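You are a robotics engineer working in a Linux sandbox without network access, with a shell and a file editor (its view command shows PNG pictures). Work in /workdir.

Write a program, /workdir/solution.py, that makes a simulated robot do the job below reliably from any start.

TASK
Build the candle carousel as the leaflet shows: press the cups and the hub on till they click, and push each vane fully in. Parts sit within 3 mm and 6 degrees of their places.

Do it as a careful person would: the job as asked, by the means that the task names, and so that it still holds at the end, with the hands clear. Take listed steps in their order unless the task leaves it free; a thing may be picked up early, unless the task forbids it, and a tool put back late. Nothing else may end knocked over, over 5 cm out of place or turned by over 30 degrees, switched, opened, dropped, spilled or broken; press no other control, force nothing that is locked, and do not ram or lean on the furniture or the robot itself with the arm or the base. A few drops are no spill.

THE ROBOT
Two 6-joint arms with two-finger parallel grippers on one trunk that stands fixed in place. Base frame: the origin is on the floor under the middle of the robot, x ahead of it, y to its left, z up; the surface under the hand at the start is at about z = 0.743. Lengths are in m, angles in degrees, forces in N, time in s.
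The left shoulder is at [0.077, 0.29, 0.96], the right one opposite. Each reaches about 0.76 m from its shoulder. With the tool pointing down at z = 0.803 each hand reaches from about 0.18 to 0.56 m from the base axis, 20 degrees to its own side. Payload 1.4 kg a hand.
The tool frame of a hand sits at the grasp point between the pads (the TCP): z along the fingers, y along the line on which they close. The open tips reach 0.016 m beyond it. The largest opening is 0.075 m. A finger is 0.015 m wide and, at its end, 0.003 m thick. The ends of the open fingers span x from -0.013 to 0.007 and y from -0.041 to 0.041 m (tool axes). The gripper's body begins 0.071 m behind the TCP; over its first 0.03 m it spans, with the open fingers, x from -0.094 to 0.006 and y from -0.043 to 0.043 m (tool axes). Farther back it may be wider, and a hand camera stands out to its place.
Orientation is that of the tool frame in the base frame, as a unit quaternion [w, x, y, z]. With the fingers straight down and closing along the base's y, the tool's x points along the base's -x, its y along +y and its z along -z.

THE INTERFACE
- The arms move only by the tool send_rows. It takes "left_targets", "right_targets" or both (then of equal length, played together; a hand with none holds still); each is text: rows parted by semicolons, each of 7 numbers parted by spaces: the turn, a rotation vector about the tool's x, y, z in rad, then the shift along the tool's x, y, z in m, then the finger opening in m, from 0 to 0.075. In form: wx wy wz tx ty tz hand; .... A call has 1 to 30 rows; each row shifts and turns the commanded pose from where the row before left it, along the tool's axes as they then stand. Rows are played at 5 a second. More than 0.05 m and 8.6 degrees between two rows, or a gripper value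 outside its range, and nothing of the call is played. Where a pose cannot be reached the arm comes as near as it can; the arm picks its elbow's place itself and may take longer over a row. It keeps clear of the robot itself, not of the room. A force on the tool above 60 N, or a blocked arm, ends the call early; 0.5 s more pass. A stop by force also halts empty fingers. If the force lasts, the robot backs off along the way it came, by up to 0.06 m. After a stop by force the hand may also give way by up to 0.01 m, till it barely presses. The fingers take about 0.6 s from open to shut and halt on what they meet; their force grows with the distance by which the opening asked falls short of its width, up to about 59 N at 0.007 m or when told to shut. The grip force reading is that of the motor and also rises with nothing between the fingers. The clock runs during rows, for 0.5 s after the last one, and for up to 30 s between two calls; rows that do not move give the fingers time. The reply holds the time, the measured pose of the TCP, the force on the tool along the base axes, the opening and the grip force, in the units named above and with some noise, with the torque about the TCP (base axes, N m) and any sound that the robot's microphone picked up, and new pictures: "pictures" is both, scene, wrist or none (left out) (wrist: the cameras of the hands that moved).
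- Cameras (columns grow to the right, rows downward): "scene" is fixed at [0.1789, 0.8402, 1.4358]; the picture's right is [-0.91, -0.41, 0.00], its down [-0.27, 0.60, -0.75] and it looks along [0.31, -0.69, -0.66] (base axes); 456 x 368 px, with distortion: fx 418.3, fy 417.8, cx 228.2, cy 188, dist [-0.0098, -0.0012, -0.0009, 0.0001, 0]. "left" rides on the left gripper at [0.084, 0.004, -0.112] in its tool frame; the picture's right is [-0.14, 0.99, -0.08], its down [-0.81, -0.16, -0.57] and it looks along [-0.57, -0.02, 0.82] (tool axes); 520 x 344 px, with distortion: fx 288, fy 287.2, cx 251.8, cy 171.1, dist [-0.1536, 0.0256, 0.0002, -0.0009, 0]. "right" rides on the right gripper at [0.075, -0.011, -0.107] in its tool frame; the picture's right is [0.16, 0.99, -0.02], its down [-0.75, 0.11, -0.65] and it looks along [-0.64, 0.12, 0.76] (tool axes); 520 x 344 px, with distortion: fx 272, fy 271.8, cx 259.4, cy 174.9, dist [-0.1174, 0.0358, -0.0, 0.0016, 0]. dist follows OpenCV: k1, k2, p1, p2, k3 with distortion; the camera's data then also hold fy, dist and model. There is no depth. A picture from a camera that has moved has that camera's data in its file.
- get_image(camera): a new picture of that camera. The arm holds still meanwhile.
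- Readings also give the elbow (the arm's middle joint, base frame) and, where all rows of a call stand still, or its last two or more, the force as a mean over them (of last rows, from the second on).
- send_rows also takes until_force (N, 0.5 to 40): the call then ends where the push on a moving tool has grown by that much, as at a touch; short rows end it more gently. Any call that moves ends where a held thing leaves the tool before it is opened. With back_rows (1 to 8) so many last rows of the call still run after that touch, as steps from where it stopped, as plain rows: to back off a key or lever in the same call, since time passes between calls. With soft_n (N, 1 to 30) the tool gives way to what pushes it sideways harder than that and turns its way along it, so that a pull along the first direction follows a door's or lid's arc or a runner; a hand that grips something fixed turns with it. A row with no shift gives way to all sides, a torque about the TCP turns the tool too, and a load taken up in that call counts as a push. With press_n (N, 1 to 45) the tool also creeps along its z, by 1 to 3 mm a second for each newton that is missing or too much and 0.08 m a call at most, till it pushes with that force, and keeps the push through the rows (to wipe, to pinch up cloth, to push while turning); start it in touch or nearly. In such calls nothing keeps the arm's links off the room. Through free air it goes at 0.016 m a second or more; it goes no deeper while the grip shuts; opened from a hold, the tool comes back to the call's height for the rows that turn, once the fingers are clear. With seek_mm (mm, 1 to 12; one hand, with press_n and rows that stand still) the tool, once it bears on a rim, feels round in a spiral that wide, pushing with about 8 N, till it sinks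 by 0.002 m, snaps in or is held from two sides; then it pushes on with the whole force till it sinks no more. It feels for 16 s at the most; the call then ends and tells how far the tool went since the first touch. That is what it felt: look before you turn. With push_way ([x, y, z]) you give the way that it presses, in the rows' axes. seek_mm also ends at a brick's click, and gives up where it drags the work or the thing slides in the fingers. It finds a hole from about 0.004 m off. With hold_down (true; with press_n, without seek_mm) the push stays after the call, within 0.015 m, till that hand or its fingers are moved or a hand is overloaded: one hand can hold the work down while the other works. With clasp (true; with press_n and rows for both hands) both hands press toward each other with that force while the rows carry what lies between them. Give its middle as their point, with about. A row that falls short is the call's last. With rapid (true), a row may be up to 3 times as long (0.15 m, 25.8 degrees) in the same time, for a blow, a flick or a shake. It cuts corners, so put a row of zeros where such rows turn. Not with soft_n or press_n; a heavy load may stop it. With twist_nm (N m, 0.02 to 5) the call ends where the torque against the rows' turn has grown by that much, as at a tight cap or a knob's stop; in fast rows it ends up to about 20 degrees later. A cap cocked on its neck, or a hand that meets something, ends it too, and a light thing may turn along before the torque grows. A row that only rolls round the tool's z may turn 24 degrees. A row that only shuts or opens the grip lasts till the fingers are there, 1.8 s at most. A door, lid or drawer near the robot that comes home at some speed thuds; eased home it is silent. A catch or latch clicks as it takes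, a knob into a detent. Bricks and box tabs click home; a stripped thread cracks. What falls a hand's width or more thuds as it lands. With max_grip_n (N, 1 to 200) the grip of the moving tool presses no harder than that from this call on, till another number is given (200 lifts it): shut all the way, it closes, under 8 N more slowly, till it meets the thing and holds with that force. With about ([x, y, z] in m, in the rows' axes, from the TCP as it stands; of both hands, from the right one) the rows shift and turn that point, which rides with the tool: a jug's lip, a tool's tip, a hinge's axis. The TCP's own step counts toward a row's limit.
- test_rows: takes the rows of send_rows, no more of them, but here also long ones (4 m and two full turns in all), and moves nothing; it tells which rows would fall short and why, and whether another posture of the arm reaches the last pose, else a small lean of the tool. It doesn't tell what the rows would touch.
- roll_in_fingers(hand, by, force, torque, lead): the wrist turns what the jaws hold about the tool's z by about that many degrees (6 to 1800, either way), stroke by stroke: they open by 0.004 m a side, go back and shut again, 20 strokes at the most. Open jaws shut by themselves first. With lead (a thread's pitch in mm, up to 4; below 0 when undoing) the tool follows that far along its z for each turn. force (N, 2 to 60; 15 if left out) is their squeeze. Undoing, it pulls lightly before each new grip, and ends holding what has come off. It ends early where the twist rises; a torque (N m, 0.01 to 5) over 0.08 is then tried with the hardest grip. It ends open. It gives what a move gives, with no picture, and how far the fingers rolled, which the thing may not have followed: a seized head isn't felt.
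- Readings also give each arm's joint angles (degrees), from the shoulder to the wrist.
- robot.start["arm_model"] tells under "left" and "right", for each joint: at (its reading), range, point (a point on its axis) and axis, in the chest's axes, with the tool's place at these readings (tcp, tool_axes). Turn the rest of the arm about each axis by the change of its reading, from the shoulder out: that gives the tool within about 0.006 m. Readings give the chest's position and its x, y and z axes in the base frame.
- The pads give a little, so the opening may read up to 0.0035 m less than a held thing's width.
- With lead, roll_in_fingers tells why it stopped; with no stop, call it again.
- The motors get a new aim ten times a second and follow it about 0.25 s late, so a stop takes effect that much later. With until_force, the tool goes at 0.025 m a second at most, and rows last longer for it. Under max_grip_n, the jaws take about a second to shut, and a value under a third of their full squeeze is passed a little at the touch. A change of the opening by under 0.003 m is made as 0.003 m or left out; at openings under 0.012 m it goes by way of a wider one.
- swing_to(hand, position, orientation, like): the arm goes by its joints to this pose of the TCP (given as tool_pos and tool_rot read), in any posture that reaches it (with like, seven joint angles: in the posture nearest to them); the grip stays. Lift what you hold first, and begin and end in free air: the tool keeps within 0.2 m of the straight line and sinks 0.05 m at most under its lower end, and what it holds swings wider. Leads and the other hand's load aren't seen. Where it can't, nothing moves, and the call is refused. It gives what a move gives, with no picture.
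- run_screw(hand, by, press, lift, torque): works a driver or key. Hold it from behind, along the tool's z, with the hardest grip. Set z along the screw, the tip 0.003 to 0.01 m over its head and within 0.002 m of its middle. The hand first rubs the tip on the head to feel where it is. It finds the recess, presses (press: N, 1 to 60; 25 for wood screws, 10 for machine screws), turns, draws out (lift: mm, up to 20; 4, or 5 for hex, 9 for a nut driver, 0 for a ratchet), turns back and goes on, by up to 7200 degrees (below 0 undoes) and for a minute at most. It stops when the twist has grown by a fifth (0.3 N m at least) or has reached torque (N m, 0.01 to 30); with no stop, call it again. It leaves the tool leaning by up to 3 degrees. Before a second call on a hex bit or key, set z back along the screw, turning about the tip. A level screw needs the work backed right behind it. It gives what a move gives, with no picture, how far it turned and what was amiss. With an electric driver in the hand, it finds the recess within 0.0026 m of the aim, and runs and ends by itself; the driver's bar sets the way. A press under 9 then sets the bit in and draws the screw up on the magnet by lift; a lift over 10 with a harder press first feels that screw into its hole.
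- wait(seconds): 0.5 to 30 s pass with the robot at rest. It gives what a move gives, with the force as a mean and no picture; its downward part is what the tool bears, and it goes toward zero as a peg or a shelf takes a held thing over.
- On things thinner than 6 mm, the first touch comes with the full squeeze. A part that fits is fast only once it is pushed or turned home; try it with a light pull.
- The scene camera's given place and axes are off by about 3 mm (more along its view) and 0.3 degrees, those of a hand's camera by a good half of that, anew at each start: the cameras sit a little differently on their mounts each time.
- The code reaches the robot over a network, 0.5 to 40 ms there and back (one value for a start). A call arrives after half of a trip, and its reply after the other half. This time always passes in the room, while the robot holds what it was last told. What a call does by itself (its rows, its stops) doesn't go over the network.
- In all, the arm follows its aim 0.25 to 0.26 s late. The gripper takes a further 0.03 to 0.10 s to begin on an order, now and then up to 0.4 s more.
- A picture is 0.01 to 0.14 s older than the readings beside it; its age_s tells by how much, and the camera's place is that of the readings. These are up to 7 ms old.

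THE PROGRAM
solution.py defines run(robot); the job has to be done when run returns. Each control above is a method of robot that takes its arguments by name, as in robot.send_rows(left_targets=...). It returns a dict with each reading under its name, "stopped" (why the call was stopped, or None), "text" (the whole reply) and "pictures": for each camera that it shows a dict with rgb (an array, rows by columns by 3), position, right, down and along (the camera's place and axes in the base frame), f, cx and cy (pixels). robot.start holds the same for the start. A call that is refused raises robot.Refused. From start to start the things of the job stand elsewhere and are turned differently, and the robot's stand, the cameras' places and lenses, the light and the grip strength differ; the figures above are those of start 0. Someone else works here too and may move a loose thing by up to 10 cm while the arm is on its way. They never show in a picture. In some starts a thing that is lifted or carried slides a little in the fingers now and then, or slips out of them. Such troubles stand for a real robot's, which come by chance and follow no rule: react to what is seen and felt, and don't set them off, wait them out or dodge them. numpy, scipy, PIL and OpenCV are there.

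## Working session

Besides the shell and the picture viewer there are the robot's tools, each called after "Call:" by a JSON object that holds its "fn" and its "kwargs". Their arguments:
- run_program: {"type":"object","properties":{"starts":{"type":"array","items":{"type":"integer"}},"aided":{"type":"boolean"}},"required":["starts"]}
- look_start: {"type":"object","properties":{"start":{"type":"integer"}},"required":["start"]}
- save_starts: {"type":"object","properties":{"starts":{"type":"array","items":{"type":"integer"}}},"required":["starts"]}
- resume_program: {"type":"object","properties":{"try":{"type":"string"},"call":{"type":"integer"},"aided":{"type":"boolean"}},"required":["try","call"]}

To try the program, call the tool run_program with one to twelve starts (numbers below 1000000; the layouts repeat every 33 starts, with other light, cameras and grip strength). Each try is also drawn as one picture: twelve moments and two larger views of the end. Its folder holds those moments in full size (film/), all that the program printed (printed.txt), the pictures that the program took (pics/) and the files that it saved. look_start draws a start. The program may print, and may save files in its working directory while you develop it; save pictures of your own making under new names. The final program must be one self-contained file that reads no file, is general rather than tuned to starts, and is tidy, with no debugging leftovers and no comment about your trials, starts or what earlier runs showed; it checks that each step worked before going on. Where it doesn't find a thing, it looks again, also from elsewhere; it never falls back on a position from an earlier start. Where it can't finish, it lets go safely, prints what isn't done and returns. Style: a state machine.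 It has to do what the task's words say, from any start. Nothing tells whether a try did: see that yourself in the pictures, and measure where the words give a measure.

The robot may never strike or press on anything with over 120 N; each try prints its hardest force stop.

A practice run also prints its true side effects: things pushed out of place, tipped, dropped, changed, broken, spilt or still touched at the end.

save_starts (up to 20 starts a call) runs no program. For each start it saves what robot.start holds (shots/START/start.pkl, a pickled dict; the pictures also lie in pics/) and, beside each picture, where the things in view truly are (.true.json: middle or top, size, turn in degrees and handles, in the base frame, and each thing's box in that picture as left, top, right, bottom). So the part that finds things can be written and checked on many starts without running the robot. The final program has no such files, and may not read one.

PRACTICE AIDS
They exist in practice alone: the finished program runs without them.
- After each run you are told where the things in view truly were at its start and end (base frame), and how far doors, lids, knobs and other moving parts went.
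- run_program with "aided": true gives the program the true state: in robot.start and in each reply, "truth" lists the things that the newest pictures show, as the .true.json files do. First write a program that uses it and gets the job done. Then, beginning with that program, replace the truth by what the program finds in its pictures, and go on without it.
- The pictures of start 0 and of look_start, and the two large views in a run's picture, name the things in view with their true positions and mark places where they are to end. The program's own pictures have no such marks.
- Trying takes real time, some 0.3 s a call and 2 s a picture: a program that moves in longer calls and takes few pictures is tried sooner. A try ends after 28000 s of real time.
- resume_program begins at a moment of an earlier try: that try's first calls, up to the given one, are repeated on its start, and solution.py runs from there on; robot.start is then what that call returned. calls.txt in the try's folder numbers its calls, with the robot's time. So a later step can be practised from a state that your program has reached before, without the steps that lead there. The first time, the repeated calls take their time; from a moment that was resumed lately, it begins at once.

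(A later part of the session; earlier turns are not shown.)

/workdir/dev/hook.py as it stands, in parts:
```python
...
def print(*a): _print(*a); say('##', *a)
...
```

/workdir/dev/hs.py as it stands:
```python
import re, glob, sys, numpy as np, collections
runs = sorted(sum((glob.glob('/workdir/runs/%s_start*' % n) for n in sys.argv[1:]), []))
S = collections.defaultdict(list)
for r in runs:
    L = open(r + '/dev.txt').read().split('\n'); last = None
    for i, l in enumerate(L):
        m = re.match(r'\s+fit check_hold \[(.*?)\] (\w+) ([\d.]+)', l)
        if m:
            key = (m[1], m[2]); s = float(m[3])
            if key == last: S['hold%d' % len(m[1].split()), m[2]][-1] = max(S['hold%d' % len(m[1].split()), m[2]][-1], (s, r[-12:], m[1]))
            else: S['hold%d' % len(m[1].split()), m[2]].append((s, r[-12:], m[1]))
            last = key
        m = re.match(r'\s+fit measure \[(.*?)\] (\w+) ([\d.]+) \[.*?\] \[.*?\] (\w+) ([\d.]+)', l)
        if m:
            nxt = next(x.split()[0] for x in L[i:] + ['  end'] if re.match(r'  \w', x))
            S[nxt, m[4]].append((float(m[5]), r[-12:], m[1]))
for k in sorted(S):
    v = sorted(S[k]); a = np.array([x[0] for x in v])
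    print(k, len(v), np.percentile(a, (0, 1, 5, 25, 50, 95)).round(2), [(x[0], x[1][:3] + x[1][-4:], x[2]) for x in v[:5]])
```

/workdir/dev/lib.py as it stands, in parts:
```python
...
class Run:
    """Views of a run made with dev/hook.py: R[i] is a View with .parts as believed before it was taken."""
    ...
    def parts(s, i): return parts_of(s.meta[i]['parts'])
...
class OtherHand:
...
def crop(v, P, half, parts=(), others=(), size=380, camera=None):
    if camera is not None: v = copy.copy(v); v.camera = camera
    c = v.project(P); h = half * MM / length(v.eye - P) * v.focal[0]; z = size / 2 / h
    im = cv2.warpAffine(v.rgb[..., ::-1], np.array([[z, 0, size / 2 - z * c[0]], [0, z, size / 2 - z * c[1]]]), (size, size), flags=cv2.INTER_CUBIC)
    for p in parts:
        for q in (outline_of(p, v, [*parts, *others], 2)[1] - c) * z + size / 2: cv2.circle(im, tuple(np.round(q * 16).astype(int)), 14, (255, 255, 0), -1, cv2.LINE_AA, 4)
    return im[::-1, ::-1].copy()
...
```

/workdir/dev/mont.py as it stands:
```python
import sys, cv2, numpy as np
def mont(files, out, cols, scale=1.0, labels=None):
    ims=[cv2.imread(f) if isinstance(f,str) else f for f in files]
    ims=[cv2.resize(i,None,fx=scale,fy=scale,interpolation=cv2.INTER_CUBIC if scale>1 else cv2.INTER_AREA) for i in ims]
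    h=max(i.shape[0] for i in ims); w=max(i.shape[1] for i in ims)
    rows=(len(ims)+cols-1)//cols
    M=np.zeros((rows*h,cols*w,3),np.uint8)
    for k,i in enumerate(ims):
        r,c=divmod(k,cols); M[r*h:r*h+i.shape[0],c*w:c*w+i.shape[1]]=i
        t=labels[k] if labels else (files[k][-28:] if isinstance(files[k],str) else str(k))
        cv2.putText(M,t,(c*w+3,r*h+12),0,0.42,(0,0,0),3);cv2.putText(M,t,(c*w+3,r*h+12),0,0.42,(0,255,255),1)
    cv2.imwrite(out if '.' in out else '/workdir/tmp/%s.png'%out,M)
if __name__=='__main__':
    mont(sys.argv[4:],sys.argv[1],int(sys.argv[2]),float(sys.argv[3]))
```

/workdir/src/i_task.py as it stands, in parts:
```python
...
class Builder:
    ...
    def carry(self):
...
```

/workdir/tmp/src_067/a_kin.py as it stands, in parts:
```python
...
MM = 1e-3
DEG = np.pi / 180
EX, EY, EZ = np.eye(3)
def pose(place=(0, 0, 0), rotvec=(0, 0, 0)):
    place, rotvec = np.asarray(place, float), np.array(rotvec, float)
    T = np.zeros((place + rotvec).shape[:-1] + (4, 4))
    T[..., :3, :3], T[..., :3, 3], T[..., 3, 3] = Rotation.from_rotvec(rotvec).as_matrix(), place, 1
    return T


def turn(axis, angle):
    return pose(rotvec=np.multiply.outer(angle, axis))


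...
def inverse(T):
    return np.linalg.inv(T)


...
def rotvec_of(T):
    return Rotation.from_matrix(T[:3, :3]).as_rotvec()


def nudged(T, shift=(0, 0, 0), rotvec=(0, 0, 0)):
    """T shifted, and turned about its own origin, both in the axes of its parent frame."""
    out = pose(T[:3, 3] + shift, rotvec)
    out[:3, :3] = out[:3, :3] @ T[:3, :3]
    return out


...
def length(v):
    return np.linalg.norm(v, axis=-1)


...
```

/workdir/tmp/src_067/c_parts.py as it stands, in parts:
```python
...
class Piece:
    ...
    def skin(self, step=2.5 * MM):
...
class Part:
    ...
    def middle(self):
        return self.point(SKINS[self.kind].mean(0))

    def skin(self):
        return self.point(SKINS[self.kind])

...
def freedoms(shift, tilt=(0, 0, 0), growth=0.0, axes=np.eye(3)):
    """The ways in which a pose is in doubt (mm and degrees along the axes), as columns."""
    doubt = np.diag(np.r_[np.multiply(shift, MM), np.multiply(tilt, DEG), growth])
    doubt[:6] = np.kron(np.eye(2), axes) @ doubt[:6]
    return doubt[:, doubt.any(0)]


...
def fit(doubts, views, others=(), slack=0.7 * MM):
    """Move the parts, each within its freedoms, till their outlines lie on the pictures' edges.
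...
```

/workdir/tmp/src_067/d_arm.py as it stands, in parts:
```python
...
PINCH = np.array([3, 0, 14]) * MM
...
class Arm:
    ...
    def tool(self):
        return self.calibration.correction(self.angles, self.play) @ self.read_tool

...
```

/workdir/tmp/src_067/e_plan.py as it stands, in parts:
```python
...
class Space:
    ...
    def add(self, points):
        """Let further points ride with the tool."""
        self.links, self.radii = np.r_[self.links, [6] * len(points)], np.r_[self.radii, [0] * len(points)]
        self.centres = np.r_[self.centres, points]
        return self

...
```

```bash
cd /workdir; sed -n 1,75p src/b_view.py; cat dev/ed.py; cat src/f_find.py
```

```text
# ---------------------------------------------------------------------------
# Pictures, and the calibration of the arms from them.
# ---------------------------------------------------------------------------

FINGER_TIP = np.array([(7, 0, 16), (7, 2.5, 16), (-2, 0, 16), (-2, 2.5, 16), (6, 0.5, -8), (6, 6.5, -8), (-21, 0.5, -8), (-21, 6.5, -8)]) * MM
FINGER_ROOT = np.array([(6, 0.5, -8), (6, 6.5, -8), (-21, 0.5, -8), (-50, 2, -45), (-94, 3, -66), (3, 2, -70),
                        (3, 26.5, -70), (3, 24.5, -56), (-94, 26, -70)]) * MM
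PALM = np.array(list(itertools.product((-94, 6), (-44, 44), (-67, -140)))) * MM


class View:
    """A picture from a hand's camera, with the true poses of camera and tool."""

    def __init__(self, picture, arm):
        self.rgb = np.ascontiguousarray(picture["rgb"], np.uint8)
        self.focal = np.array([picture["f"], picture.get("fy", picture["f"])], float)
        self.centre = np.array([picture["cx"], picture["cy"]], float)
        self.dist = np.array(picture.get("dist", np.zeros(5)), float)
        axes = Rotation.from_matrix(np.transpose([picture["right"], picture["down"], picture["along"]]))
        self.read_camera = pose(picture["position"], axes.as_rotvec())
        self.read_tool, self.angles, self.play = arm.read_tool, arm.angles, arm.play
        self.width, self.calibration = arm.width, arm.calibration
        self.colour = np.sqrt(cv2.GaussianBlur(self.rgb.astype(np.float32) ** 2, (0, 0), 0.7))
        self.locate()
        self.free = self._beside_hand()

    def locate(self):
        correction = self.calibration.correction(self.angles, self.play)
        self.tool = correction @ self.read_tool
        self.camera = correction @ self.read_camera @ self.calibration.mount()

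    @property
    def eye(self):
        return self.camera[:3, 3]

    def _beside_hand(self):
        """For each pixel, how many pixels away the hand itself or the picture's border is."""
        mask = np.zeros(self.rgb.shape[:2], np.uint8)
        mask[1:-1, 1:-1] = 1
        solids = [(piece + EY * self.width / 2) * (1, way, 1) for piece in (FINGER_TIP, FINGER_ROOT) for way in (1, -1)]
        for corners in solids + [PALM]:
            points = (corners[:, None] + corners[None]).reshape(-1, 3) / 2
            cv2.fillConvexPoly(mask, cv2.convexHull(np.round(self.project(carry(self.tool, points))).astype(np.int32)), 0)
        return cv2.distanceTransform(mask, cv2.DIST_L2, 3)

    def project(self, points):
        local = (np.asarray(points) - self.eye) @ self.camera[:3, :3]
        flat = local[..., :2] / np.maximum(local[..., 2:], MM)
        r2 = np.minimum((flat * flat).sum(-1, keepdims=True), 3.0)
        k1, k2, p1, p2, _ = self.dist
        near = np.clip(flat, -2, 2)
        skew = 2 * near[..., :1] * near[..., 1:] * (p1, p2) + (r2 + 2 * near * near) * (p2, p1)
        return (flat * (1 + k1 * r2 + k2 * r2 * r2) + skew) * self.focal + self.centre

    def flatten(self, pixels):
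        """Pixels as points of an ideal picture, one unit ahead of the camera."""
        K = np.array([[self.focal[0], 0, self.centre[0]], [0, self.focal[1], self.centre[1]], [0, 0, 1]])
        pixels = np.array(pixels, float).reshape(-1, 1, 2)
        flat = cv2.undistortPointsIter(pixels, K, self.dist, None, None, (3, 30, 1e-6)).reshape(-1, 2)
        return np.c_[flat, np.ones(len(flat))]

    def rays(self, pixels):
        return unit(self.flatten(pixels) @ self.camera[:3, :3].T)

    def on_level(self, pixels, height):
        rays = self.rays(pixels)
        return self.eye + rays * (height - self.eye[2]) / rays[:, 2:]


def sample(image, pixels):
    """The image's values at any array of pixel places; zero outside it."""
    flat = np.clip(pixels, -9, 9999).reshape(-1, 2).astype(np.float32)
    count = len(flat)
def sub(f,a,b):
    f='/workdir/src/'+[n for n in __import__('os').listdir('/workdir/src') if n.startswith(f+'_')][0]
    s=open(f).read(); assert s.count(a)==1,(f,a,s.count(a)); open(f,'w').write(s.replace(a,b))
def cut(f,a,b,new):
    """replace from the start of a up to (not including) b; b=None: to the end"""
    f='/workdir/src/'+[n for n in __import__('os').listdir('/workdir/src') if n.startswith(f+'_')][0]
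    s=open(f).read(); assert s.count(a)==1,(f,a,s.count(a)); i=s.index(a); j=len(s) if b is None else s.index(b,i+1); open(f,'w').write(s[:i]+new+s[j:])


# ---------------------------------------------------------------------------
# Finding parts: pictures are laid onto levels above the table, where only
# the colours and edges that truly lie at that height agree between them.
# ---------------------------------------------------------------------------

CELL = 2 * MM
RAIL_HEIGHT = 14 * MM
RAILS = np.array([23, 83]) * MM


class Overview:
    def __init__(self, views, low=(0.14, -0.66), high=(0.86, 0.74)):
        self.views, self.low = views, np.array(low)
        self.coarse = np.ceil((np.array(high) - low) / (4 * CELL)).astype(int)
        self.levels = {}

    def level(self, height):
        """Edges (their direction doubled, as complex numbers) at a height, and how red, green and brassy it is there."""
        if height not in self.levels:
            cells = (np.moveaxis(np.indices(self.coarse), 0, -1) * 4 + 1.5) * CELL + self.low
            points = np.dstack([cells, np.full(self.coarse, height)])
            sums, total = 0, 0.3
            for view in self.views:
                near = np.minimum(0.4 / length(points - view.eye), 1) ** 3 * unit(view.eye - points)[..., 2]
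                sight = cv2.resize(np.dstack([view.project(points), near]).astype(np.float32), None, fx=4, fy=4)
                colour = sample(view.colour, sight[..., :2])
                weight = sight[..., 2] * (sample(view.free, sight[..., :2]) > 7)
                down, across = np.gradient(colour, axis=(0, 1))
                edges = ((down + 1j * across) ** 2).sum(2)
                sums = sums + weight * np.array([edges / (abs(edges) + 60), np.clip(redness(colour) / 0.15 - 2.2, 0, 1),
                                                 np.clip(greenness(colour) / 0.1 - 0.5, 0, 1), np.clip(yellowness(colour) / 0.12 - 1, 0, 1)])
                total = total + weight
            self.levels[height] = sums / total
        return self.levels[height][0], *self.levels[height][1:].real

    def outline_votes(self, corners, height, blur=0.6):
        """How well a flat outline lies on edges, for each place of its origin."""
        half = int(length(corners).max() / CELL + 3 * blur) + 2
        kernel = np.zeros((2 * half + 1,) * 2, complex)
        for a, b in zip(corners, np.roll(corners, -1, 0)):
            cells = np.round(half - np.linspace(a, b, 100)[:, :2] / CELL).astype(int)
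            np.add.at(kernel, tuple(cells.T), -np.exp(-2j * heading(b - a)) * length(b - a))
        kernel = ndimage.gaussian_filter(kernel / abs(kernel).sum(), blur)
        return signal.fftconvolve(self.level(height)[0], kernel, "same").real

    def guesses(self, kind, floor, scale, lying=False):
        """Places at which a part of this kind may stand or lie at this height, the likeliest first."""
        def circle(radius, height, blur=0.6):
            return self.outline_votes(turned((radius, 0)) * MM * scale, floor + height * MM * scale, blur)

        def colour(channel, *heights):
            votes = [ndimage.gaussian_filter(self.level(floor + height * MM * scale)[channel], 2.5) for height in heights]
            return np.min(votes, 0)

        yaws = None
        if kind == "vane":
            outline = np.array([(x, y, 0) for x, y in (TAB + BLADE)[::2] + (TAB + BLADE)[::-2]]) * MM * scale
            turns = np.arange(0, 360, 5) * DEG
            votes = np.array([self.outline_votes(carry(turn(EZ, a), outline), floor + 4 * MM, 0.9) for a in turns], np.float32)
            votes, yaws, floor = votes.max(0), turns[votes.argmax(0)], floor + 2 * MM
        elif lying:
            votes = {"cup": lambda: circle(16, 14, 1.2) * colour(3, 14) * 1.5,
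                     "candle": lambda: ndimage.gaussian_filter(colour(1, 9), 7) * 2,
                     "fir": lambda: ndimage.gaussian_filter(colour(2, 12), 4),
                     "hub": lambda: colour(1, 36)}[kind]()
        else:
            votes = {"foot": lambda: np.max([circle(radius, 14, 1.5) for radius in range(102, 124, 3)], 0),
                     "cup": lambda: (circle(18, 14) + circle(10, 28)) * colour(3, 14) / 2,
                     "spindle": lambda: circle(62, 8),
                     "candle": lambda: colour(1, 14, 28, 42),
                     "fir": lambda: colour(2, 28, 42),
                     "hub": lambda: colour(1, 42) - 0.5 * colour(1, 8)}[kind]()
        peaks = np.argwhere((votes == ndimage.maximum_filter(votes, 15)) & (votes > 0.08))
        return [pose([*(self.low + peak * CELL), floor], EZ * (0 if yaws is None else yaws[tuple(peak)]))
                for peak in peaks[np.argsort(-votes[tuple(peaks.T)])]]


def find_turn(part, views, others=()):
    """Turn the foot, spindle or hub about its axis so that its studs, pegs or faces lie as the pictures show."""
    if part.kind == "hub":
        tries = [Part("hub", part.pose @ turn(EZ, a * DEG), part.scale) for a in (0, 15, 30, -15)]
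        scores = [fit({hub: freedoms((2, 2, 1), (0, 0, 5))}, views, others)[0] for hub in tries]
        part.pose = tries[np.argmax(scores)].pose
    elif part.kind in ("foot", "spindle"):
        pins = (STUDS if part.kind == "foot" else PEGS) + (0, 0, 4)
        turns = np.arange(-180 / len(pins), 180 / len(pins)) * DEG
        points = part.point([carry(turn(EZ, a), pins * MM) for a in turns]).reshape(-1, 3)
        votes = np.zeros(len(turns))
        for view in views:
            pixels = view.project(points)
            seen = sample(view.free, pixels) > 5
            for other in others:
                seen &= ~other.hides(points, view.eye)
            brass = np.where(seen, yellowness(sample(view.colour, pixels)), 1.0).reshape(len(turns), -1).T.ravel()
            brass = ndimage.white_tophat(brass, 15 if part.kind == "foot" else 25, mode="wrap")
            votes += (np.minimum(brass, 0.2).reshape(len(pins), -1).T * seen.reshape(len(turns), -1)).sum(1)
        part.pose = part.pose @ turn(EZ, turns[ndimage.gaussian_filter1d(votes, 1.5, mode="wrap").argmax()])


def likeness(kind, at, scale, views, others=()):
    """How well the pictures show a part of this kind in about this pose, from 0 to 1."""
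    return fit({Part(kind, at, scale): freedoms((1, 1, 1), (1, 1, 1))}, views, others)[0]


def turn_by_rider(part, seat, views, others):
    """Turn the part so that the seat comes under the rider that shows best on its circle. Tells whether one showed."""
    radius = length((seat.pose[:3, 3] - part.place)[:2])
    circle = part.pose @ turn(EZ, np.arange(0, 2 * np.pi, 12 * MM / radius)) @ inverse(part.pose) @ seat.pose
    riders = [Part(seat.kind, at, part.scale) for at in circle]
    scores = [fit({rider: freedoms((1, 4, 1), axes=rider.pose[:3, :3])}, views, others)[0] for rider in riders]
    if max(scores) > 0.42:
        angle = heading(riders[np.argmax(scores)].place - part.place) - heading(seat.pose[:3, 3] - part.place)
        part.pose = part.pose @ turn(EZ, wrap(angle, 2 * np.pi / FITTINGS[seat.kind].count))
    return max(scores) > 0.42


def follow_turn(part, views, others):
    """Find the turn of a part that carries others; their places tell its like sides apart."""
    others = [other for other in others if other not in part.family()]
    seats = [seat for seat in part.seats if len(FITTINGS[seat.kind].places) > 1]
    taken = np.array([seat.part is not None for seat in seats])
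    if part.kind == "hub" or not taken.any() or not turn_by_rider(part, seats[0], views, [part, *others]):
        find_turn(part, views, others)
    if 0 < taken.sum() < len(seats):
        shown = np.array([likeness(seat.kind, seat.pose, part.scale, views, [part, *others]) for seat in seats])
        merits = [np.roll(taken, k) @ np.maximum(shown, 0.3) + 0.15 * (k == 0) for k in range(len(seats))]
        part.pose = part.pose @ turn(EZ, np.argmax(merits) * 2 * np.pi / len(seats))


def nearest_views(views, place, count=7):
    seeing = [view for view in views if sample(view.free, view.project(place + ring([0, 2, 4], 0.01))).max() > 8]
    return sorted(seeing, key=lambda view: length(view.eye - place))[:count]


def overlap(part, others):
    tree = cKDTree(part.skin()[::5, :2])
    return any((tree.query(other.skin()[::9, :2], distance_upper_bound=3 * MM)[0] < 1).mean() > 0.3
               or (cKDTree(other.skin()[::3, :2]).query(part.middle()[:2])[0] < 4 * MM) for other in others)


def find_standing(kind, count, overview, floor, scale, known):
    """Up to count parts of a kind that stand at this height, apart from the known things."""
    found = []
    doubt = freedoms((6, 6, 7), growth=0.04) if scale is None else freedoms((2, 2, 1.5), (0, 0, 2 * (kind == "vane")))
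    guesses = (Part(kind, at, scale or 1.0) for at in overview.guesses(kind, floor, scale or 1.0))
    for part in itertools.islice((part for part in guesses if not overlap(part, known)), count + 4):
        views = nearest_views(overview.views, part.middle())
        if kind != "hub":
            fit({part: doubt}, views, known)
        find_turn(part, views, known)
        found.append((fit({part: freedoms((1, 1, 1), (0, 0, 2), 0.01 * (scale is None))}, views, known)[0], part))
    chosen = []
    for score, part in sorted(found, key=lambda pair: -pair[0]):
        if score > 0.42 and len(chosen) < count and not overlap(part, chosen):
            chosen.append(part)
    return chosen


def find_strayed(kind, overview, floor, scale, known, seats):
    """Where a part may have come to rest, in any of its ways, on the table, on other things or in a seat; the likeliest first."""
    def apart(part, others):
        return all(length((other.middle() - part.middle())[:2]) > 16 * MM for other in others if other.kind == kind)

    def possible(part):
        depths = [floor - part.skin()[:, 2].min(), *map(part.depth_of, known), *(other.depth_of(part) for other in known)]
        return max(depths) < 6.5 * MM or any(length(part.place - seat.pose[:3, 3]) < 20 * MM for seat in seats)

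    def score(part, count, *doubts):
        views = nearest_views(overview.views, part.middle(), count)
        shares = [fit({part: freedoms([doubt] * 3, [2 * doubt] * 3)}, views, known)[0] for doubt in doubts]
        return shares[-1] * (len(views) > 1 and apart(part, known))

    tries = [Part(kind, nudged(seat.pose, out * seat.outward), scale) for seat in seats for out in (0, 10 * MM)]
    for height, tilt in itertools.product(floor + np.array([0, 16, 32]) * MM, RESTING_TILTS[kind]):
        rest = resting_pose(kind, tilt * DEG, scale) if tilt else np.eye(4)
        places = (at for at in overview.guesses(kind, height, scale, tilt > 0) if apart(Part(kind, at @ rest, scale), known))
        yaws = np.arange(0, 360, 30) if tilt % 180 else (0, 20, 40) if kind == "hub" else (0,)
        tries += [Part(kind, at @ turn(EZ, yaw * DEG) @ rest, scale) for at in itertools.islice(places, 4) for yaw in yaws]
    tries.sort(key=lambda part: -score(part, 3, 4))
    found = []
    for share, part in sorted(((score(part, 6, 3, 1), part) for part in tries[:10]), key=lambda pair: -pair[0]):
        if share > 0.42 and apart(part, found) and possible(part):
            if tilt_of(part.pose) < 6 * DEG:
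                part.pose = pose(part.middle(), EZ * heading(part.pose[:3, 0])) @ pose(-SKINS[kind].mean(0) * scale)
            found.append(part)
    return found


def creep_of(vane):
    """How far a fitted vane is from where it rests when fully in; its seat is where it gets under a push."""
    return max(vane.seat.way_left(vane) - 1.5 * MM, 0)


def follow_creep(vane, views, others):
    """Find how far a fitted vane has crept out of its slot; it droops the more, the farther. Tells how well it shows."""
    seat, across = vane.seat, np.cross(EZ, vane.seat.outward)
    tries = [Part("vane", nudged(seat.pose, out * MM * seat.outward, across / (23 - out)), vane.scale) for out in (0, 4, 8, 12)]
    others = [other for other in others if other is not vane]
    shares = [fit({trial: freedoms((2.5, 1, 1), (2, 2, 2), axes=seat.pose[:3, :3])}, views, others)[0] for trial in tries]
    vane.pose = tries[np.argmax(shares)].pose
    return max(shares)
```

```bash
cd /workdir/dev; cat > fh.py <<'E'
from lib import *
import re
def trials_of(part, tool, swivels, views, others):
    pinch = tool @ pose(PINCH); above, out = part.skin()[:, 2].max() - pinch[2, 3], []
    starts = [(0, 0, 2)] + [(s, 0, 6) for s in np.arange(0, max(above, MM), 18 * MM)[:3]] + [(0, s, 6) for s in (-14, 14, -28, 28)] * swivels
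    for sunk, sw, doubt in starts:
        t = Part(part.kind, nudged(pinch @ turn(EY, sw * DEG) @ inverse(pinch) @ part.pose, -sunk * EZ), part.scale)
        s = fit({t: freedoms((doubt, 1.5, doubt), np.multiply((1.5, doubt, 1.5), swivels), axes=tool[:3, :3])}, views, others)[0]
        D = inverse(pinch) @ t.pose @ inverse(part.pose) @ pinch
        out.append((s, sunk, sw, doubt, D[:3, 3] * 1000, rotvec_of(D) / DEG, t))
    return out
if __name__ == '__main__':
    R = Run(sys.argv[1]); ids = [int(x) for x in sys.argv[3:]]; V = [R[i] for i in ids]; P = R.parts(ids[-1])
    part = min((p for p in P if p.kind == sys.argv[2]), key=lambda p: length(p.middle() - carry(V[0].tool, PINCH)))
    others = [p for p in P if p is not part] + [OtherHand(V)]
    t = time.time(); T = trials_of(part, V[0].tool, True, V, others); print(time.time() - t)
    for x in T: print('%.2f' % x[0], *x[1:-1])
    b = max(T, key=lambda x: x[0])[-1]
    mont([crop(v, b.middle(), 80, [b], [OtherHand(V)], 600) for v in V], 'a', 2)
E
export OMP_NUM_THREADS=1; python fh.py 067_start139 vane 204; python fh.py 067_start139 vane 205 206
```

```text
0.127455472946167
0.47 0 0 2 [-0.29  2.16 -3.38] [-1.28 -0.86 -1.29]
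0.45 0.0 0 6 [-6.86  0.82  6.35] [-0.46 -9.09 -2.96]
0.44 0 -14 6 [-6.71  0.67  5.87] [-0.58 -8.91 -3.24]
0.73 0 14 6 [-1.19 -0.67  1.7 ] [ 0.39 13.8  -2.25]
0.42 0 -28 6 [  2.66   0.55 -12.88] [  0.31 -21.06   1.07]
0.75 0 28 6 [ 1.13 -0.03 -1.87] [ 0.77 16.48 -1.54]
0.23872041702270508
0.26 0 0 2 [ 0.45 -1.28 -1.74] [-1.74 -1.27 -0.46]
0.25 0.0 0 6 [ 0.82 -0.96 -2.49] [-2.04 -1.36 -1.07]
0.25 0 -14 6 [ 0.45 -1.88 -2.32] [-2.31 -1.55 -2.15]
0.52 0 14 6 [ 0.24 -2.69  2.74] [ 1.81 15.23 -1.08]
0.24 0 -28 6 [-2.15 -1.19 -4.75] [  1.24 -30.46   0.11]
0.53 0 28 6 [ 0.35 -2.55  2.7 ] [ 1.9  15.29 -0.85]
```

View /workdir/tmp/a.png

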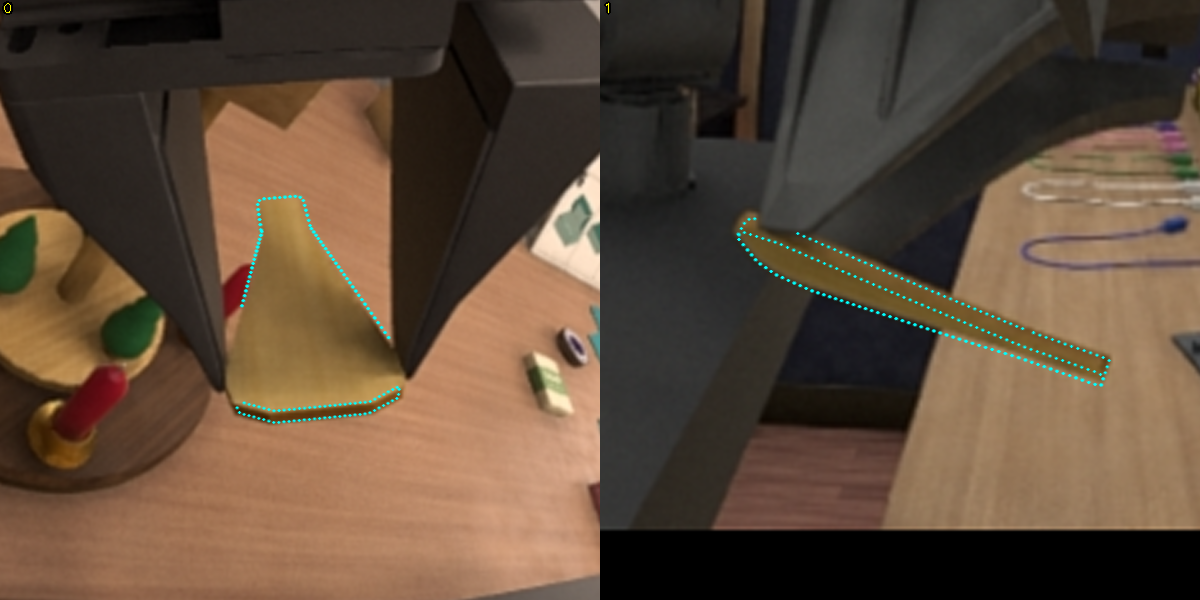

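```bash
cd /workdir/dev; cat > fh2.py <<'E'
from fh import *
for run in sys.argv[1:]:
    R = Run(run); seen = set()
    for l in open(R.dir + '/dev.txt'):
        m = re.match(r'\s+fit check_hold \[(.*?)\] (\w+)', l)
        if not m or m[1] in seen or m[2] == 'cup': continue
        seen.add(m[1]); ids = eval('[%s]' % m[1]); V = [R[i] for i in ids]; P = R.parts(ids[-1])
        part = min((p for p in P if p.kind == m[2] and not p.seat), key=lambda p: length(p.middle() - carry(V[0].tool, PINCH)))
        T = trials_of(part, V[0].tool, True, V, [p for p in P if p is not part] + [OtherHand(V)]); R.cache.clear()
        old = max((x for x in T if not x[2]), key=lambda x: x[0]); new = max((x for x in T if x[2]), key=lambda x: x[0])
        if new[0] > old[0] + 0.025: print(run, m[2], ids, 'old %.2f' % old[0], old[4], old[5], 'new %.2f' % new[0], new[2], new[4], new[5], flush=True)
E
export OMP_NUM_THREADS=1; (timeout 550 python fh2.py 066_start13{2,3,4,5} 067_start{127,129,130,136} > ../tmp/o1.txt 2>&1 &  timeout 550 python fh2.py 067_start{139,140,141,142,143,145,146,185} > ../tmp/o2.txt 2>&1; wait); cat ../tmp/o1.txt ../tmp/o2.txt
```

```text
066_start132 candle [122, 123] old 0.90 [ 0.99 -0.27 -0.67] [ 0.42 -0.5  -0.12] new 0.93 28 [ 0.76 -0.32 -0.46] [ 0.29  0.2  -0.02]
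066_start132 fir [146, 147] old 0.67 [-0.4   0.15 -0.62] [-0.21 -0.64  0.07] new 0.70 14 [-0.34  0.13 -0.64] [-0.18 -0.22  0.04]
066_start132 fir [223] old 0.37 [-7.19  3.04 -9.22] [-0.03 -3.21  0.24] new 0.56 -14 [ 0.42  6.04 -1.07] [ 0.36 -4.59 -1.03]
066_start133 fir [165] old 0.66 [-1.01  1.36  0.9 ] [0.23 0.86 0.2 ] new 0.70 14 [-0.95  1.35  0.88] [0.49 1.11 0.44]
066_start133 fir [197] old 0.62 [ 0.36  1.98 -0.14] [ 0.53  1.8  -0.25] new 0.65 14 [ 0.48  2.   -0.22] [ 0.56  2.05 -0.13]
066_start134 candle [90, 91] old 0.81 [-0.04  0.09  1.22] [ 0.35 -0.91 -0.38] new 0.85 14 [0.17 0.04 1.  ] [ 0.6  -1.2  -0.12]
067_start129 fir [178, 179] old 0.72 [-1.45  0.2   0.56] [-0.44 -1.68  0.19] new 0.77 28 [-0.8   0.17 -0.  ] [-0.19 -0.51  0.34]
067_start130 candle [111] old 0.85 [-1.92  0.31  2.27] [ 0.51  3.02 -0.36] new 0.88 14 [-2.81  0.28  3.48] [ 0.56  5.52 -0.02]
067_start130 fir [159] old 0.65 [ 1.33  0.8  -1.49] [ 0.05  2.24 -0.09] new 0.68 28 [ 1.84  0.77 -1.95] [-0.02  3.43 -0.26]
067_start130 fir [191] old 0.59 [-0.23  0.9   1.48] [-0.07  1.77 -0.03] new 0.63 28 [0.08 0.85 1.42] [ 0.11  2.71 -0.11]
067_start136 vane [261, 262] old 0.52 [ 1.89 -1.   -1.28] [-0.07  0.59 -0.91] new 0.56 -14 [-0.05 -1.12  1.07] [-6.19 -0.55 -1.08]
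067_start139 fir [147] old 0.62 [ 0.94  1.48 -1.22] [ 0.24  2.38 -0.11] new 0.65 28 [ 1.5   1.49 -1.68] [ 0.22  3.75 -0.09]
067_start139 vane [204] old 0.47 [-0.29  2.16 -3.38] [-1.28 -0.86 -1.29] new 0.75 28 [ 1.13 -0.03 -1.87] [ 0.77 16.48 -1.54]
067_start139 vane [205, 206] old 0.26 [ 0.45 -1.28 -1.74] [-1.74 -1.27 -0.46] new 0.53 28 [ 0.35 -2.55  2.7 ] [ 1.9  15.29 -0.85]
067_start139 vane [215, 216] old 0.25 [-0.62 -0.53 -1.3 ] [ 0.35  0.05 -2.03] new 0.35 28 [0.22 0.97 9.51] [ 7.79 22.69 -3.6 ]
067_start139 vane [343, 344] old 0.47 [ 1.61  0.68 -4.41] [0.48 3.76 0.76] new 0.53 14 [  4.98   2.39 -13.31] [-3.13  8.3  -0.27]
067_start142 fir [151] old 0.61 [ 0.2   0.69 -0.55] [-0.12  1.13 -0.07] new 0.66 28 [ 0.2   0.68 -0.4 ] [-0.11  1.61  0.08]
067_start142 fir [163] old 0.57 [-1.53  1.16  1.8 ] [-0.21 -0.27 -0.48] new 0.62 14 [-0.39  1.1   0.74] [-0.1   1.58 -0.51]
067_start142 fir [175] old 0.54 [ 0.04  0.43 -1.01] [-0.11 -0.12  0.16] new 0.58 14 [ 0.54  0.45 -1.64] [-0.19  0.8   0.15]
067_start143 fir [148] old 0.63 [ 0.85 -0.17 -0.44] [-0.16  2.01  0.15] new 0.66 28 [ 1.21 -0.18 -0.71] [-0.15  2.91  0.07]
067_start143 vane [348] old 0.32 [-0.55  1.3  -2.39] [-1.5  -0.35 -1.92] new 0.56 14 [-0.9  -0.65  1.75] [ 1.15 13.   -1.83]
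067_start143 vane [349] old 0.45 [ 3.56  0.28 -4.69] [-0.72  8.42  0.79] new 0.64 14 [ 0.55 -1.3   2.59] [ 2.18 13.68  0.17]
067_start145 fir [190] old 0.58 [1.   0.58 0.9 ] [-0.31  2.29 -0.42] new 0.61 28 [0.99 0.56 1.26] [-0.34  3.12 -0.3 ]
```

```bash
cd /workdir; n=$(grep -n "did not go home" runs/067_start143/dev.txt | grep vane | head -1 | cut -d: -f1); sed -n "$((n-40)),\$p" runs/067_start143/dev.txt | grep -v "fit measure" | cut -c1-200 | head -170
```

```text
      true vanes t1573  -129:1.3 111:1.4 171:1.6
      turn hub -0.3
  audit t1598 c1212 [2.1 2.3 3.6][ 171.6  111.6 -128.4]
choose t1598 c1212 JOB twirl right hub [419.7 -77.4 952.9] -> [419.7 -77.4 952.9] turn -75 pitch 29 cost 0.0
      fit confirm [] hub 0.00 [0. 0. 0.] [-0.  0. -0.]
      fit confirm [270] hub 0.84 [-0.6 -0.5  0.7] [-0.   0.  -0.2]
      fit confirm [270, 271] hub 0.82 [-0.2 -0.1  0.1] [ 0.  0. -0.]
  approach t1608 c1219 miss [-0.4 -0.1 -0.1]
  twirl t1613 c1221 
  release t1617 c1224 
   scene
      true vanes t1617  36:1.6 97:1.3 157:1.2
      turn hub 0.1
  audit t1647 c1239 [2.1 2.4 2.1][ 97.  37. 157.]
choose t1647 c1239 JOB carry left vane [526.8 370.4 758.4] -> [406.5 -86.9 967. ] pitch 8 cost -0.5
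      fit confirm [276] vane 0.79 [-1.2  0.4  0.4] [0.  0.  0.7]
      fit confirm [276, 277] vane 0.81 [ 0.1  0.3 -0.8] [0. 0. 0.]
      fit confirm [276, 277, 278] vane 0.82 [-0.3  0.4 -0.2] [0.  0.  0.1]
  approach t1667 c1251 miss [0.8 0.  0.4]
  grasp t1671 c1253 width 42.2 of 42.6
  lift t1674 c1255 
      fit check_hold [279] vane 0.61 [-0.7  1.1 -0.2] [ 0.7 -0.4  1.1]
      fit check_hold [279] vane 0.61 [-0.7  1.4 -0.3] [ 0.8 -0.4  1.1]
  carry t1681 c1258 hold [-2.6  0.5 -4. ] [-0.  -0.6 -1.2]
      fit check_hold [280, 281] vane 0.71 [-0.5 -0.4 -0.1] [-0.3  0.5 -0.3]
      fit check_hold [280, 281] vane 0.71 [-0.5 -0.5 -0. ] [-0.3  0.5 -0.3]
      turn hub -0.1
      fit sight [280, 281] hub 0.93 [-0.  -0.3  0.1] [ 0.  -0.   0.1]
  sight t1686 c1263 rel [52.  -2.9 -0.9] [-0.2 -0.3 -0.3]
    seen rel [33.5  0.9  0. ] [0.3 0.2 0.2]
    seen rel [25.9 -1.  -0.5] [-0.3  0.3  0.3]
  align t1695 c1278 rel [23.5 -0.6 -0.3] [ 0.3 -0.2 -0.2]
    seen rel [21.7 -1.6 -3.6] [-0.  -1.  -0.8]
    rub rel [21.7 -1.6 -3.6] [-0.  -1.  -0.8] rel [18.9 -0.8 -2.3] [ 0.2  0.2 -0.2]
    seen rel [21.2 -0.5 -4. ] [-0.2 -1.5 -0.2]
  insert t1707 c1289 rel [21.2 -0.5 -4. ] [-0.2 -1.5 -0.2]
## The vane did not go home; trying again.
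  back_out t1711 c1290 
      fit check_hold [290, 291] vane 0.73 [ 0.8  1.  -0.7] [-0.1 -0.1  0.3]
      fit check_hold [290, 291] vane 0.73 [ 1.   1.  -0.7] [-0.1 -0.2  0.3]
      turn hub -0.0
      fit sight [290, 291] hub 0.93 [-1.  -0.7  0.2] [-0.   0.   0.1]
  sight t1713 c1295 rel [45.  -0.1 -3.6] [ 0.5 -1.5 -0.2]
    seen rel [33.5 -0.6 -1.3] [-0.1 -0.3  0. ]
    seen rel [25.8  1.3  0. ] [ 0.2 -0.   0.1]
  align t1725 c1313 rel [22.8 -2.2 -1.4] [-0.1  0.1  0. ]
    seen rel [21.5 -2.  -2.3] [-0.3 -0.6 -0.2]
    rub rel [21.5 -2.  -2.3] [-0.3 -0.6 -0.2] rel [13.7 -1.8  0.6] [-0.4  1.4  0.4]
    seen rel [ 6.1 -0.1 -0.6] [-0.  -0.6 -0.5]
  insert t1736 c1324 rel [ 6.1 -0.1 -0.6] [-0.  -0.6 -0.5]
    seen rel [ 2.5  0.3 -0.8] [-0.1 -0.8 -0.4]
  slide_in t1740 c1330 rel [ 3.5 -0.2  0.2] [-0.2 -0.5 -0. ]
  release t1744 c1333 
    seen rel [ 1.6  0.3 -0.8] [ 0.1  0.6 -2. ]
## A vane is fitted.
  inspect t1746 c1337 
   scene
      true vanes t1746  -144:1.0 36:1.7 96:0.9 156:6.6
      turn hub -0.4
  audit t1773 c1352 [2.5 2.6 2.6 7.8][  96.2 -143.8   36.2  156.2]
choose t1773 c1352 JOB rake left vane [586.5 366.2 758.6] -> [547.6 371.3 758.6] pitch 30 cost 0.5
      fit confirm [308] vane 0.78 [ 0.2  1.4 -0. ] [0.  0.  0.7]
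      fit confirm [308, 309] vane 0.84 [-0.9  0.3  0.2] [ 0.   0.  -0.1]
      fit confirm [308, 309, 310] vane 0.86 [-0.3 -0.   0.2] [ 0.  0. -0.]
  approach t1799 c1366 miss [-0.  -0.3 -0.5]
  rake t1803 c1367 
  release t1805 c1368 
      fit confirm [311, 312] vane 0.89 [ 1.1 -2.8 -0.1] [ 0.   0.  -0.1]
  review t1812 c1373 
choose t1812 c1373 JOB twirl right hub [419.6 -77.4 952.9] -> [419.6 -77.4 952.9] turn -45 pitch 29 cost 0.0
      fit confirm [] hub 0.00 [0. 0. 0.] [ 0.  0. -0.]
      fit confirm [313] hub 0.82 [-1.1 -0.6  0.4] [ 0.  -0.   0.1]
      fit confirm [313, 314] hub 0.83 [-0.1  0.1  0.1] [ 0. -0.  0.]
  approach t1826 c1381 miss [ 0.4 -0.  -0.5]
  twirl t1830 c1383 
  release t1834 c1386 
   scene
      true vanes t1834 hub -8:1.1 52:1.4 112:7.4 172:1.9
      turn hub 0.1
  audit t1862 c1401 [3.3 1.6 2.2 8.1][ 51.9 171.9  -8.1 111.9]
choose t1862 c1401 JOB carry left vane [548.7 368.5 758.5] -> [410.  -88.7 966.7] pitch 0 cost -0.4
      fit confirm [319] vane 0.79 [ 0.6 -0.4 -0.2] [0.  0.  0.1]
      fit confirm [319, 320] vane 0.80 [ 0.2 -1.1 -0.5] [ 0.   0.  -0.2]
      fit confirm [319, 320, 321] vane 0.80 [-0.   0.2 -0.3] [ 0.  0. -0.]
  approach t1883 c1414 miss [ 0.6 -0.2  0.7]
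  grasp t1887 c1416 width 42.2 of 42.6
  lift t1890 c1418 
      fit check_hold [322] vane 0.53 [0.3 1.7 0.8] [ 1.1 -0.8  0.8]
      fit check_hold [322] vane 0.53 [0.4 2.  0.7] [ 1.2 -0.9  0.8]
  carry t1897 c1421 hold [-2.2  0.2 -4.1] [ 0.1 -1.2 -1. ]
      fit check_hold [323] vane 0.62 [-0.  -0.3 -0.7] [-0.4  0.5 -0.2]
      fit check_hold [323] vane 0.62 [-0.1 -0.4 -0.7] [-0.5  0.5 -0.2]
      turn hub 0.2
      fit sight [323] hub 0.79 [ 1.   0.6 -0.5] [ 0.  -0.  -0.2]
  sight t1898 c1423 rel [53.2 -1.5 -1.1] [ 0.1 -0.3  0.1]
    seen rel [30.3 -1.6 -0.4] [-0.4  0.5  0. ]
    seen rel [25.   0.9 -0.1] [-0.2  0.5  0.3]
    seen rel [23.9  1.1 -0.2] [ 0.4 -0.1 -0.2]
  align t1908 c1439 rel [23.6  0.  -0.3] [ 0.1 -0.1  0. ]
    seen rel [12.3 -0.5 -2. ] [-0.1 -0.6 -0.2]
  insert t1911 c1442 rel [12.3 -0.5 -2. ] [-0.1 -0.6 -0.2]
    seen rel [-0.6 -0.4 -2.2] [-0.2 -0.8 -0.4]
  slide_in t1915 c1446 rel [ 0.3 -1.5 -0.4] [-0.3 -0.2  0.1]
  release t1919 c1449 
    seen rel [ 1.5  0.4 -4.7] [ 0.1 -2.2 -2.1]
## A vane is fitted.
  inspect t1920 c1451 
   scene
      true vanes t1920  -129:0.6 -10:1.7 51:1.8 111:7.3 170:0.8
      turn hub -0.5
  audit t1945 c1465 [2.9 2.8 1.9 2.4 8.3][  51.2 -128.8  171.2   -8.8  111.2]
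choose t1945 c1465 JOB rake left vane [646.2 361.8 758.5] -> [547.5 371.2 758.5] pitch 40 cost 0.7
      fit confirm [334] vane 0.87 [0.  2.3 0.3] [0.  0.  0.5]
      fit confirm [334, 335] vane 0.90 [-1.2  0.5  0.6] [0. 0. 0.]
      fit confirm [334, 335, 336] vane 0.88 [-0.4  0.   0.1] [ 0.  0. -0.]
  approach t1971 c1479 miss [ 0.  -0.6  0.2]
  rake t1976 c1480 
  release t1979 c1481 
      fit confirm [337, 338] vane 0.86 [ 2.  -3.   0.1] [0. 0. 0.]
  review t1987 c1486 
choose t1987 c1486 JOB twirl right hub [419.8 -77.5 952.9] -> [419.8 -77.5 952.9] turn -60 pitch 29 cost 0.0
      fit confirm [] hub 0.00 [0. 0. 0.] [ 0. -0. -0.]
      fit confirm [339] hub 0.81 [-0.5 -0.8  0.3] [-0.  -0.  -0.4]
      fit confirm [339, 340] hub 0.83 [-0.1  0.2  0.2] [-0.  -0.   0.1]
  approach t2001 c1494 miss [-0.4  0.3 -0.6]
  twirl t2006 c1496 
  release t2010 c1499 
   scene
      true vanes t2010  -68:1.1 -8:1.7 52:7.4 112:0.7 172:1.3
      turn hub 0.4
  audit t2039 c1514 [2.4 1.9 2.  2.4 8.8][ -7.7 172.3 112.3 -67.7  52.3]
choose t2039 c1514 JOB carry left vane [549.5 368.2 758.6] -> [410.  -89.  966.5] pitch 0 cost -0.4
      fit confirm [345] vane 0.79 [-0.1 -0.5 -0.2] [0.  0.  0.2]
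      fit confirm [345, 346] vane 0.81 [ 0.1 -1.  -0.6] [ 0.   0.  -0.2]
      fit confirm [345, 346, 347] vane 0.80 [-0.1  0.5 -0.2] [0. 0. 0.]
  approach t2060 c1527 miss [0.5 0.7 0.5]
  grasp t2064 c1529 width 42.2 of 42.6
  lift t2067 c1531 
      fit check_hold [348] vane 0.32 [-3.8  1.6  3. ] [0.8 1.3 1.9]
      fit check_hold [348] vane 0.29 [-3.3  2.7  2.5] [1.2 0.6 2. ]
  carry t2074 c1534 hold [-1.3  2.2 -7.6] [-1.6 -0.4 -1.9]
      fit check_hold [349] vane 0.35 [0.2 0.7 1.7] [ 1.5 -0.5 -0.1]
      fit check_hold [349] vane 0.45 [ 1.7 -6.4 -5.9] [-4.3  4.7 -5.7]
      turn hub 0.2
      fit sight [349] hub 0.82 [-0.5 -0.4  0.2] [ 0.  -0.  -0.6]
  sight t2075 c1536 rel [55.7  0.9 -8.7] [-0.8 -8.2 -1.1]
    seen rel [32.2 -4.3  2.6] [-1.1  2.2  2.1]
    seen rel [26.2 -3.7 -0.6] [-1.8  0.6  2. ]
    seen rel [25.4  6.1 -0.2] [ 1.8 -2.5 -0.2]
    seen rel [24.  -5.9 -1.9] [-1.9  0.   0.2]
  align t2088 c1556 rel [23.3 -0.6 -0. ] [-0.   0.1  0.1]
    seen rel [24.2 -0.9 -1.5] [ 0.1 -3.7 -3.2]
    rub rel [24.2 -0.9 -1.5] [ 0.1 -3.7 -3.2] rel [22.6  1.1 -1.7] [ 0.3 -0.2  0.1]
    seen rel [23.3 -0.7 -1.8] [ 0.5 -5.9 -4.4]
  insert t2098 c1563 rel [23.3 -0.7 -1.8] [ 0.5 -5.9 -4.4]
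## The vane did not go home; trying again.
  back_out t2102 c1564 
      fit check_hold [356] vane 0.48 [ 0.6 -0.8 -1.5] [-0.8  0.4 -0.7]
      fit check_hold [356] vane 0.50 [ 1.9 -1.4 -2.2] [-1.1  0.1 -1.3]
      fit check_hold [356] vane 0.31 [-4.1  8.1 11.4] [2.3 0.5 3.8]
      turn hub -0.4
      fit sight [356] hub 0.91 [-1.  -1.1 -0.2] [-0.  0. -0.]
  sight t2103 c1566 rel [46.  -1.1 -2.4] [ 0.6 -6.7 -4.1]
    seen rel [31.1 -1.2  1.8] [-0.3  1.5  0.2]
    seen rel [24.7 -0.3 -1.4] [ 0.2 -0.3 -0.4]
  align t2108 c1574 rel [23.6 -0.   0.3] [ 0.3 -0.1  0. ]
    seen rel [24.5  0.1 -1.4] [ 0.5 -1.8 -1. ]
    rub rel [24.5  0.1 -1.4] [ 0.5 -1.8 -1. ] rel [22.2  2.7 -0.8] [0.5 0.  0.2]
    seen rel [23.4 -0.5  2.2] [ 0.8 -4.7 -4.5]
  insert t2119 c1581 rel [23.4 -0.5  2.2] [ 0.8 -4.7 -4.5]
```

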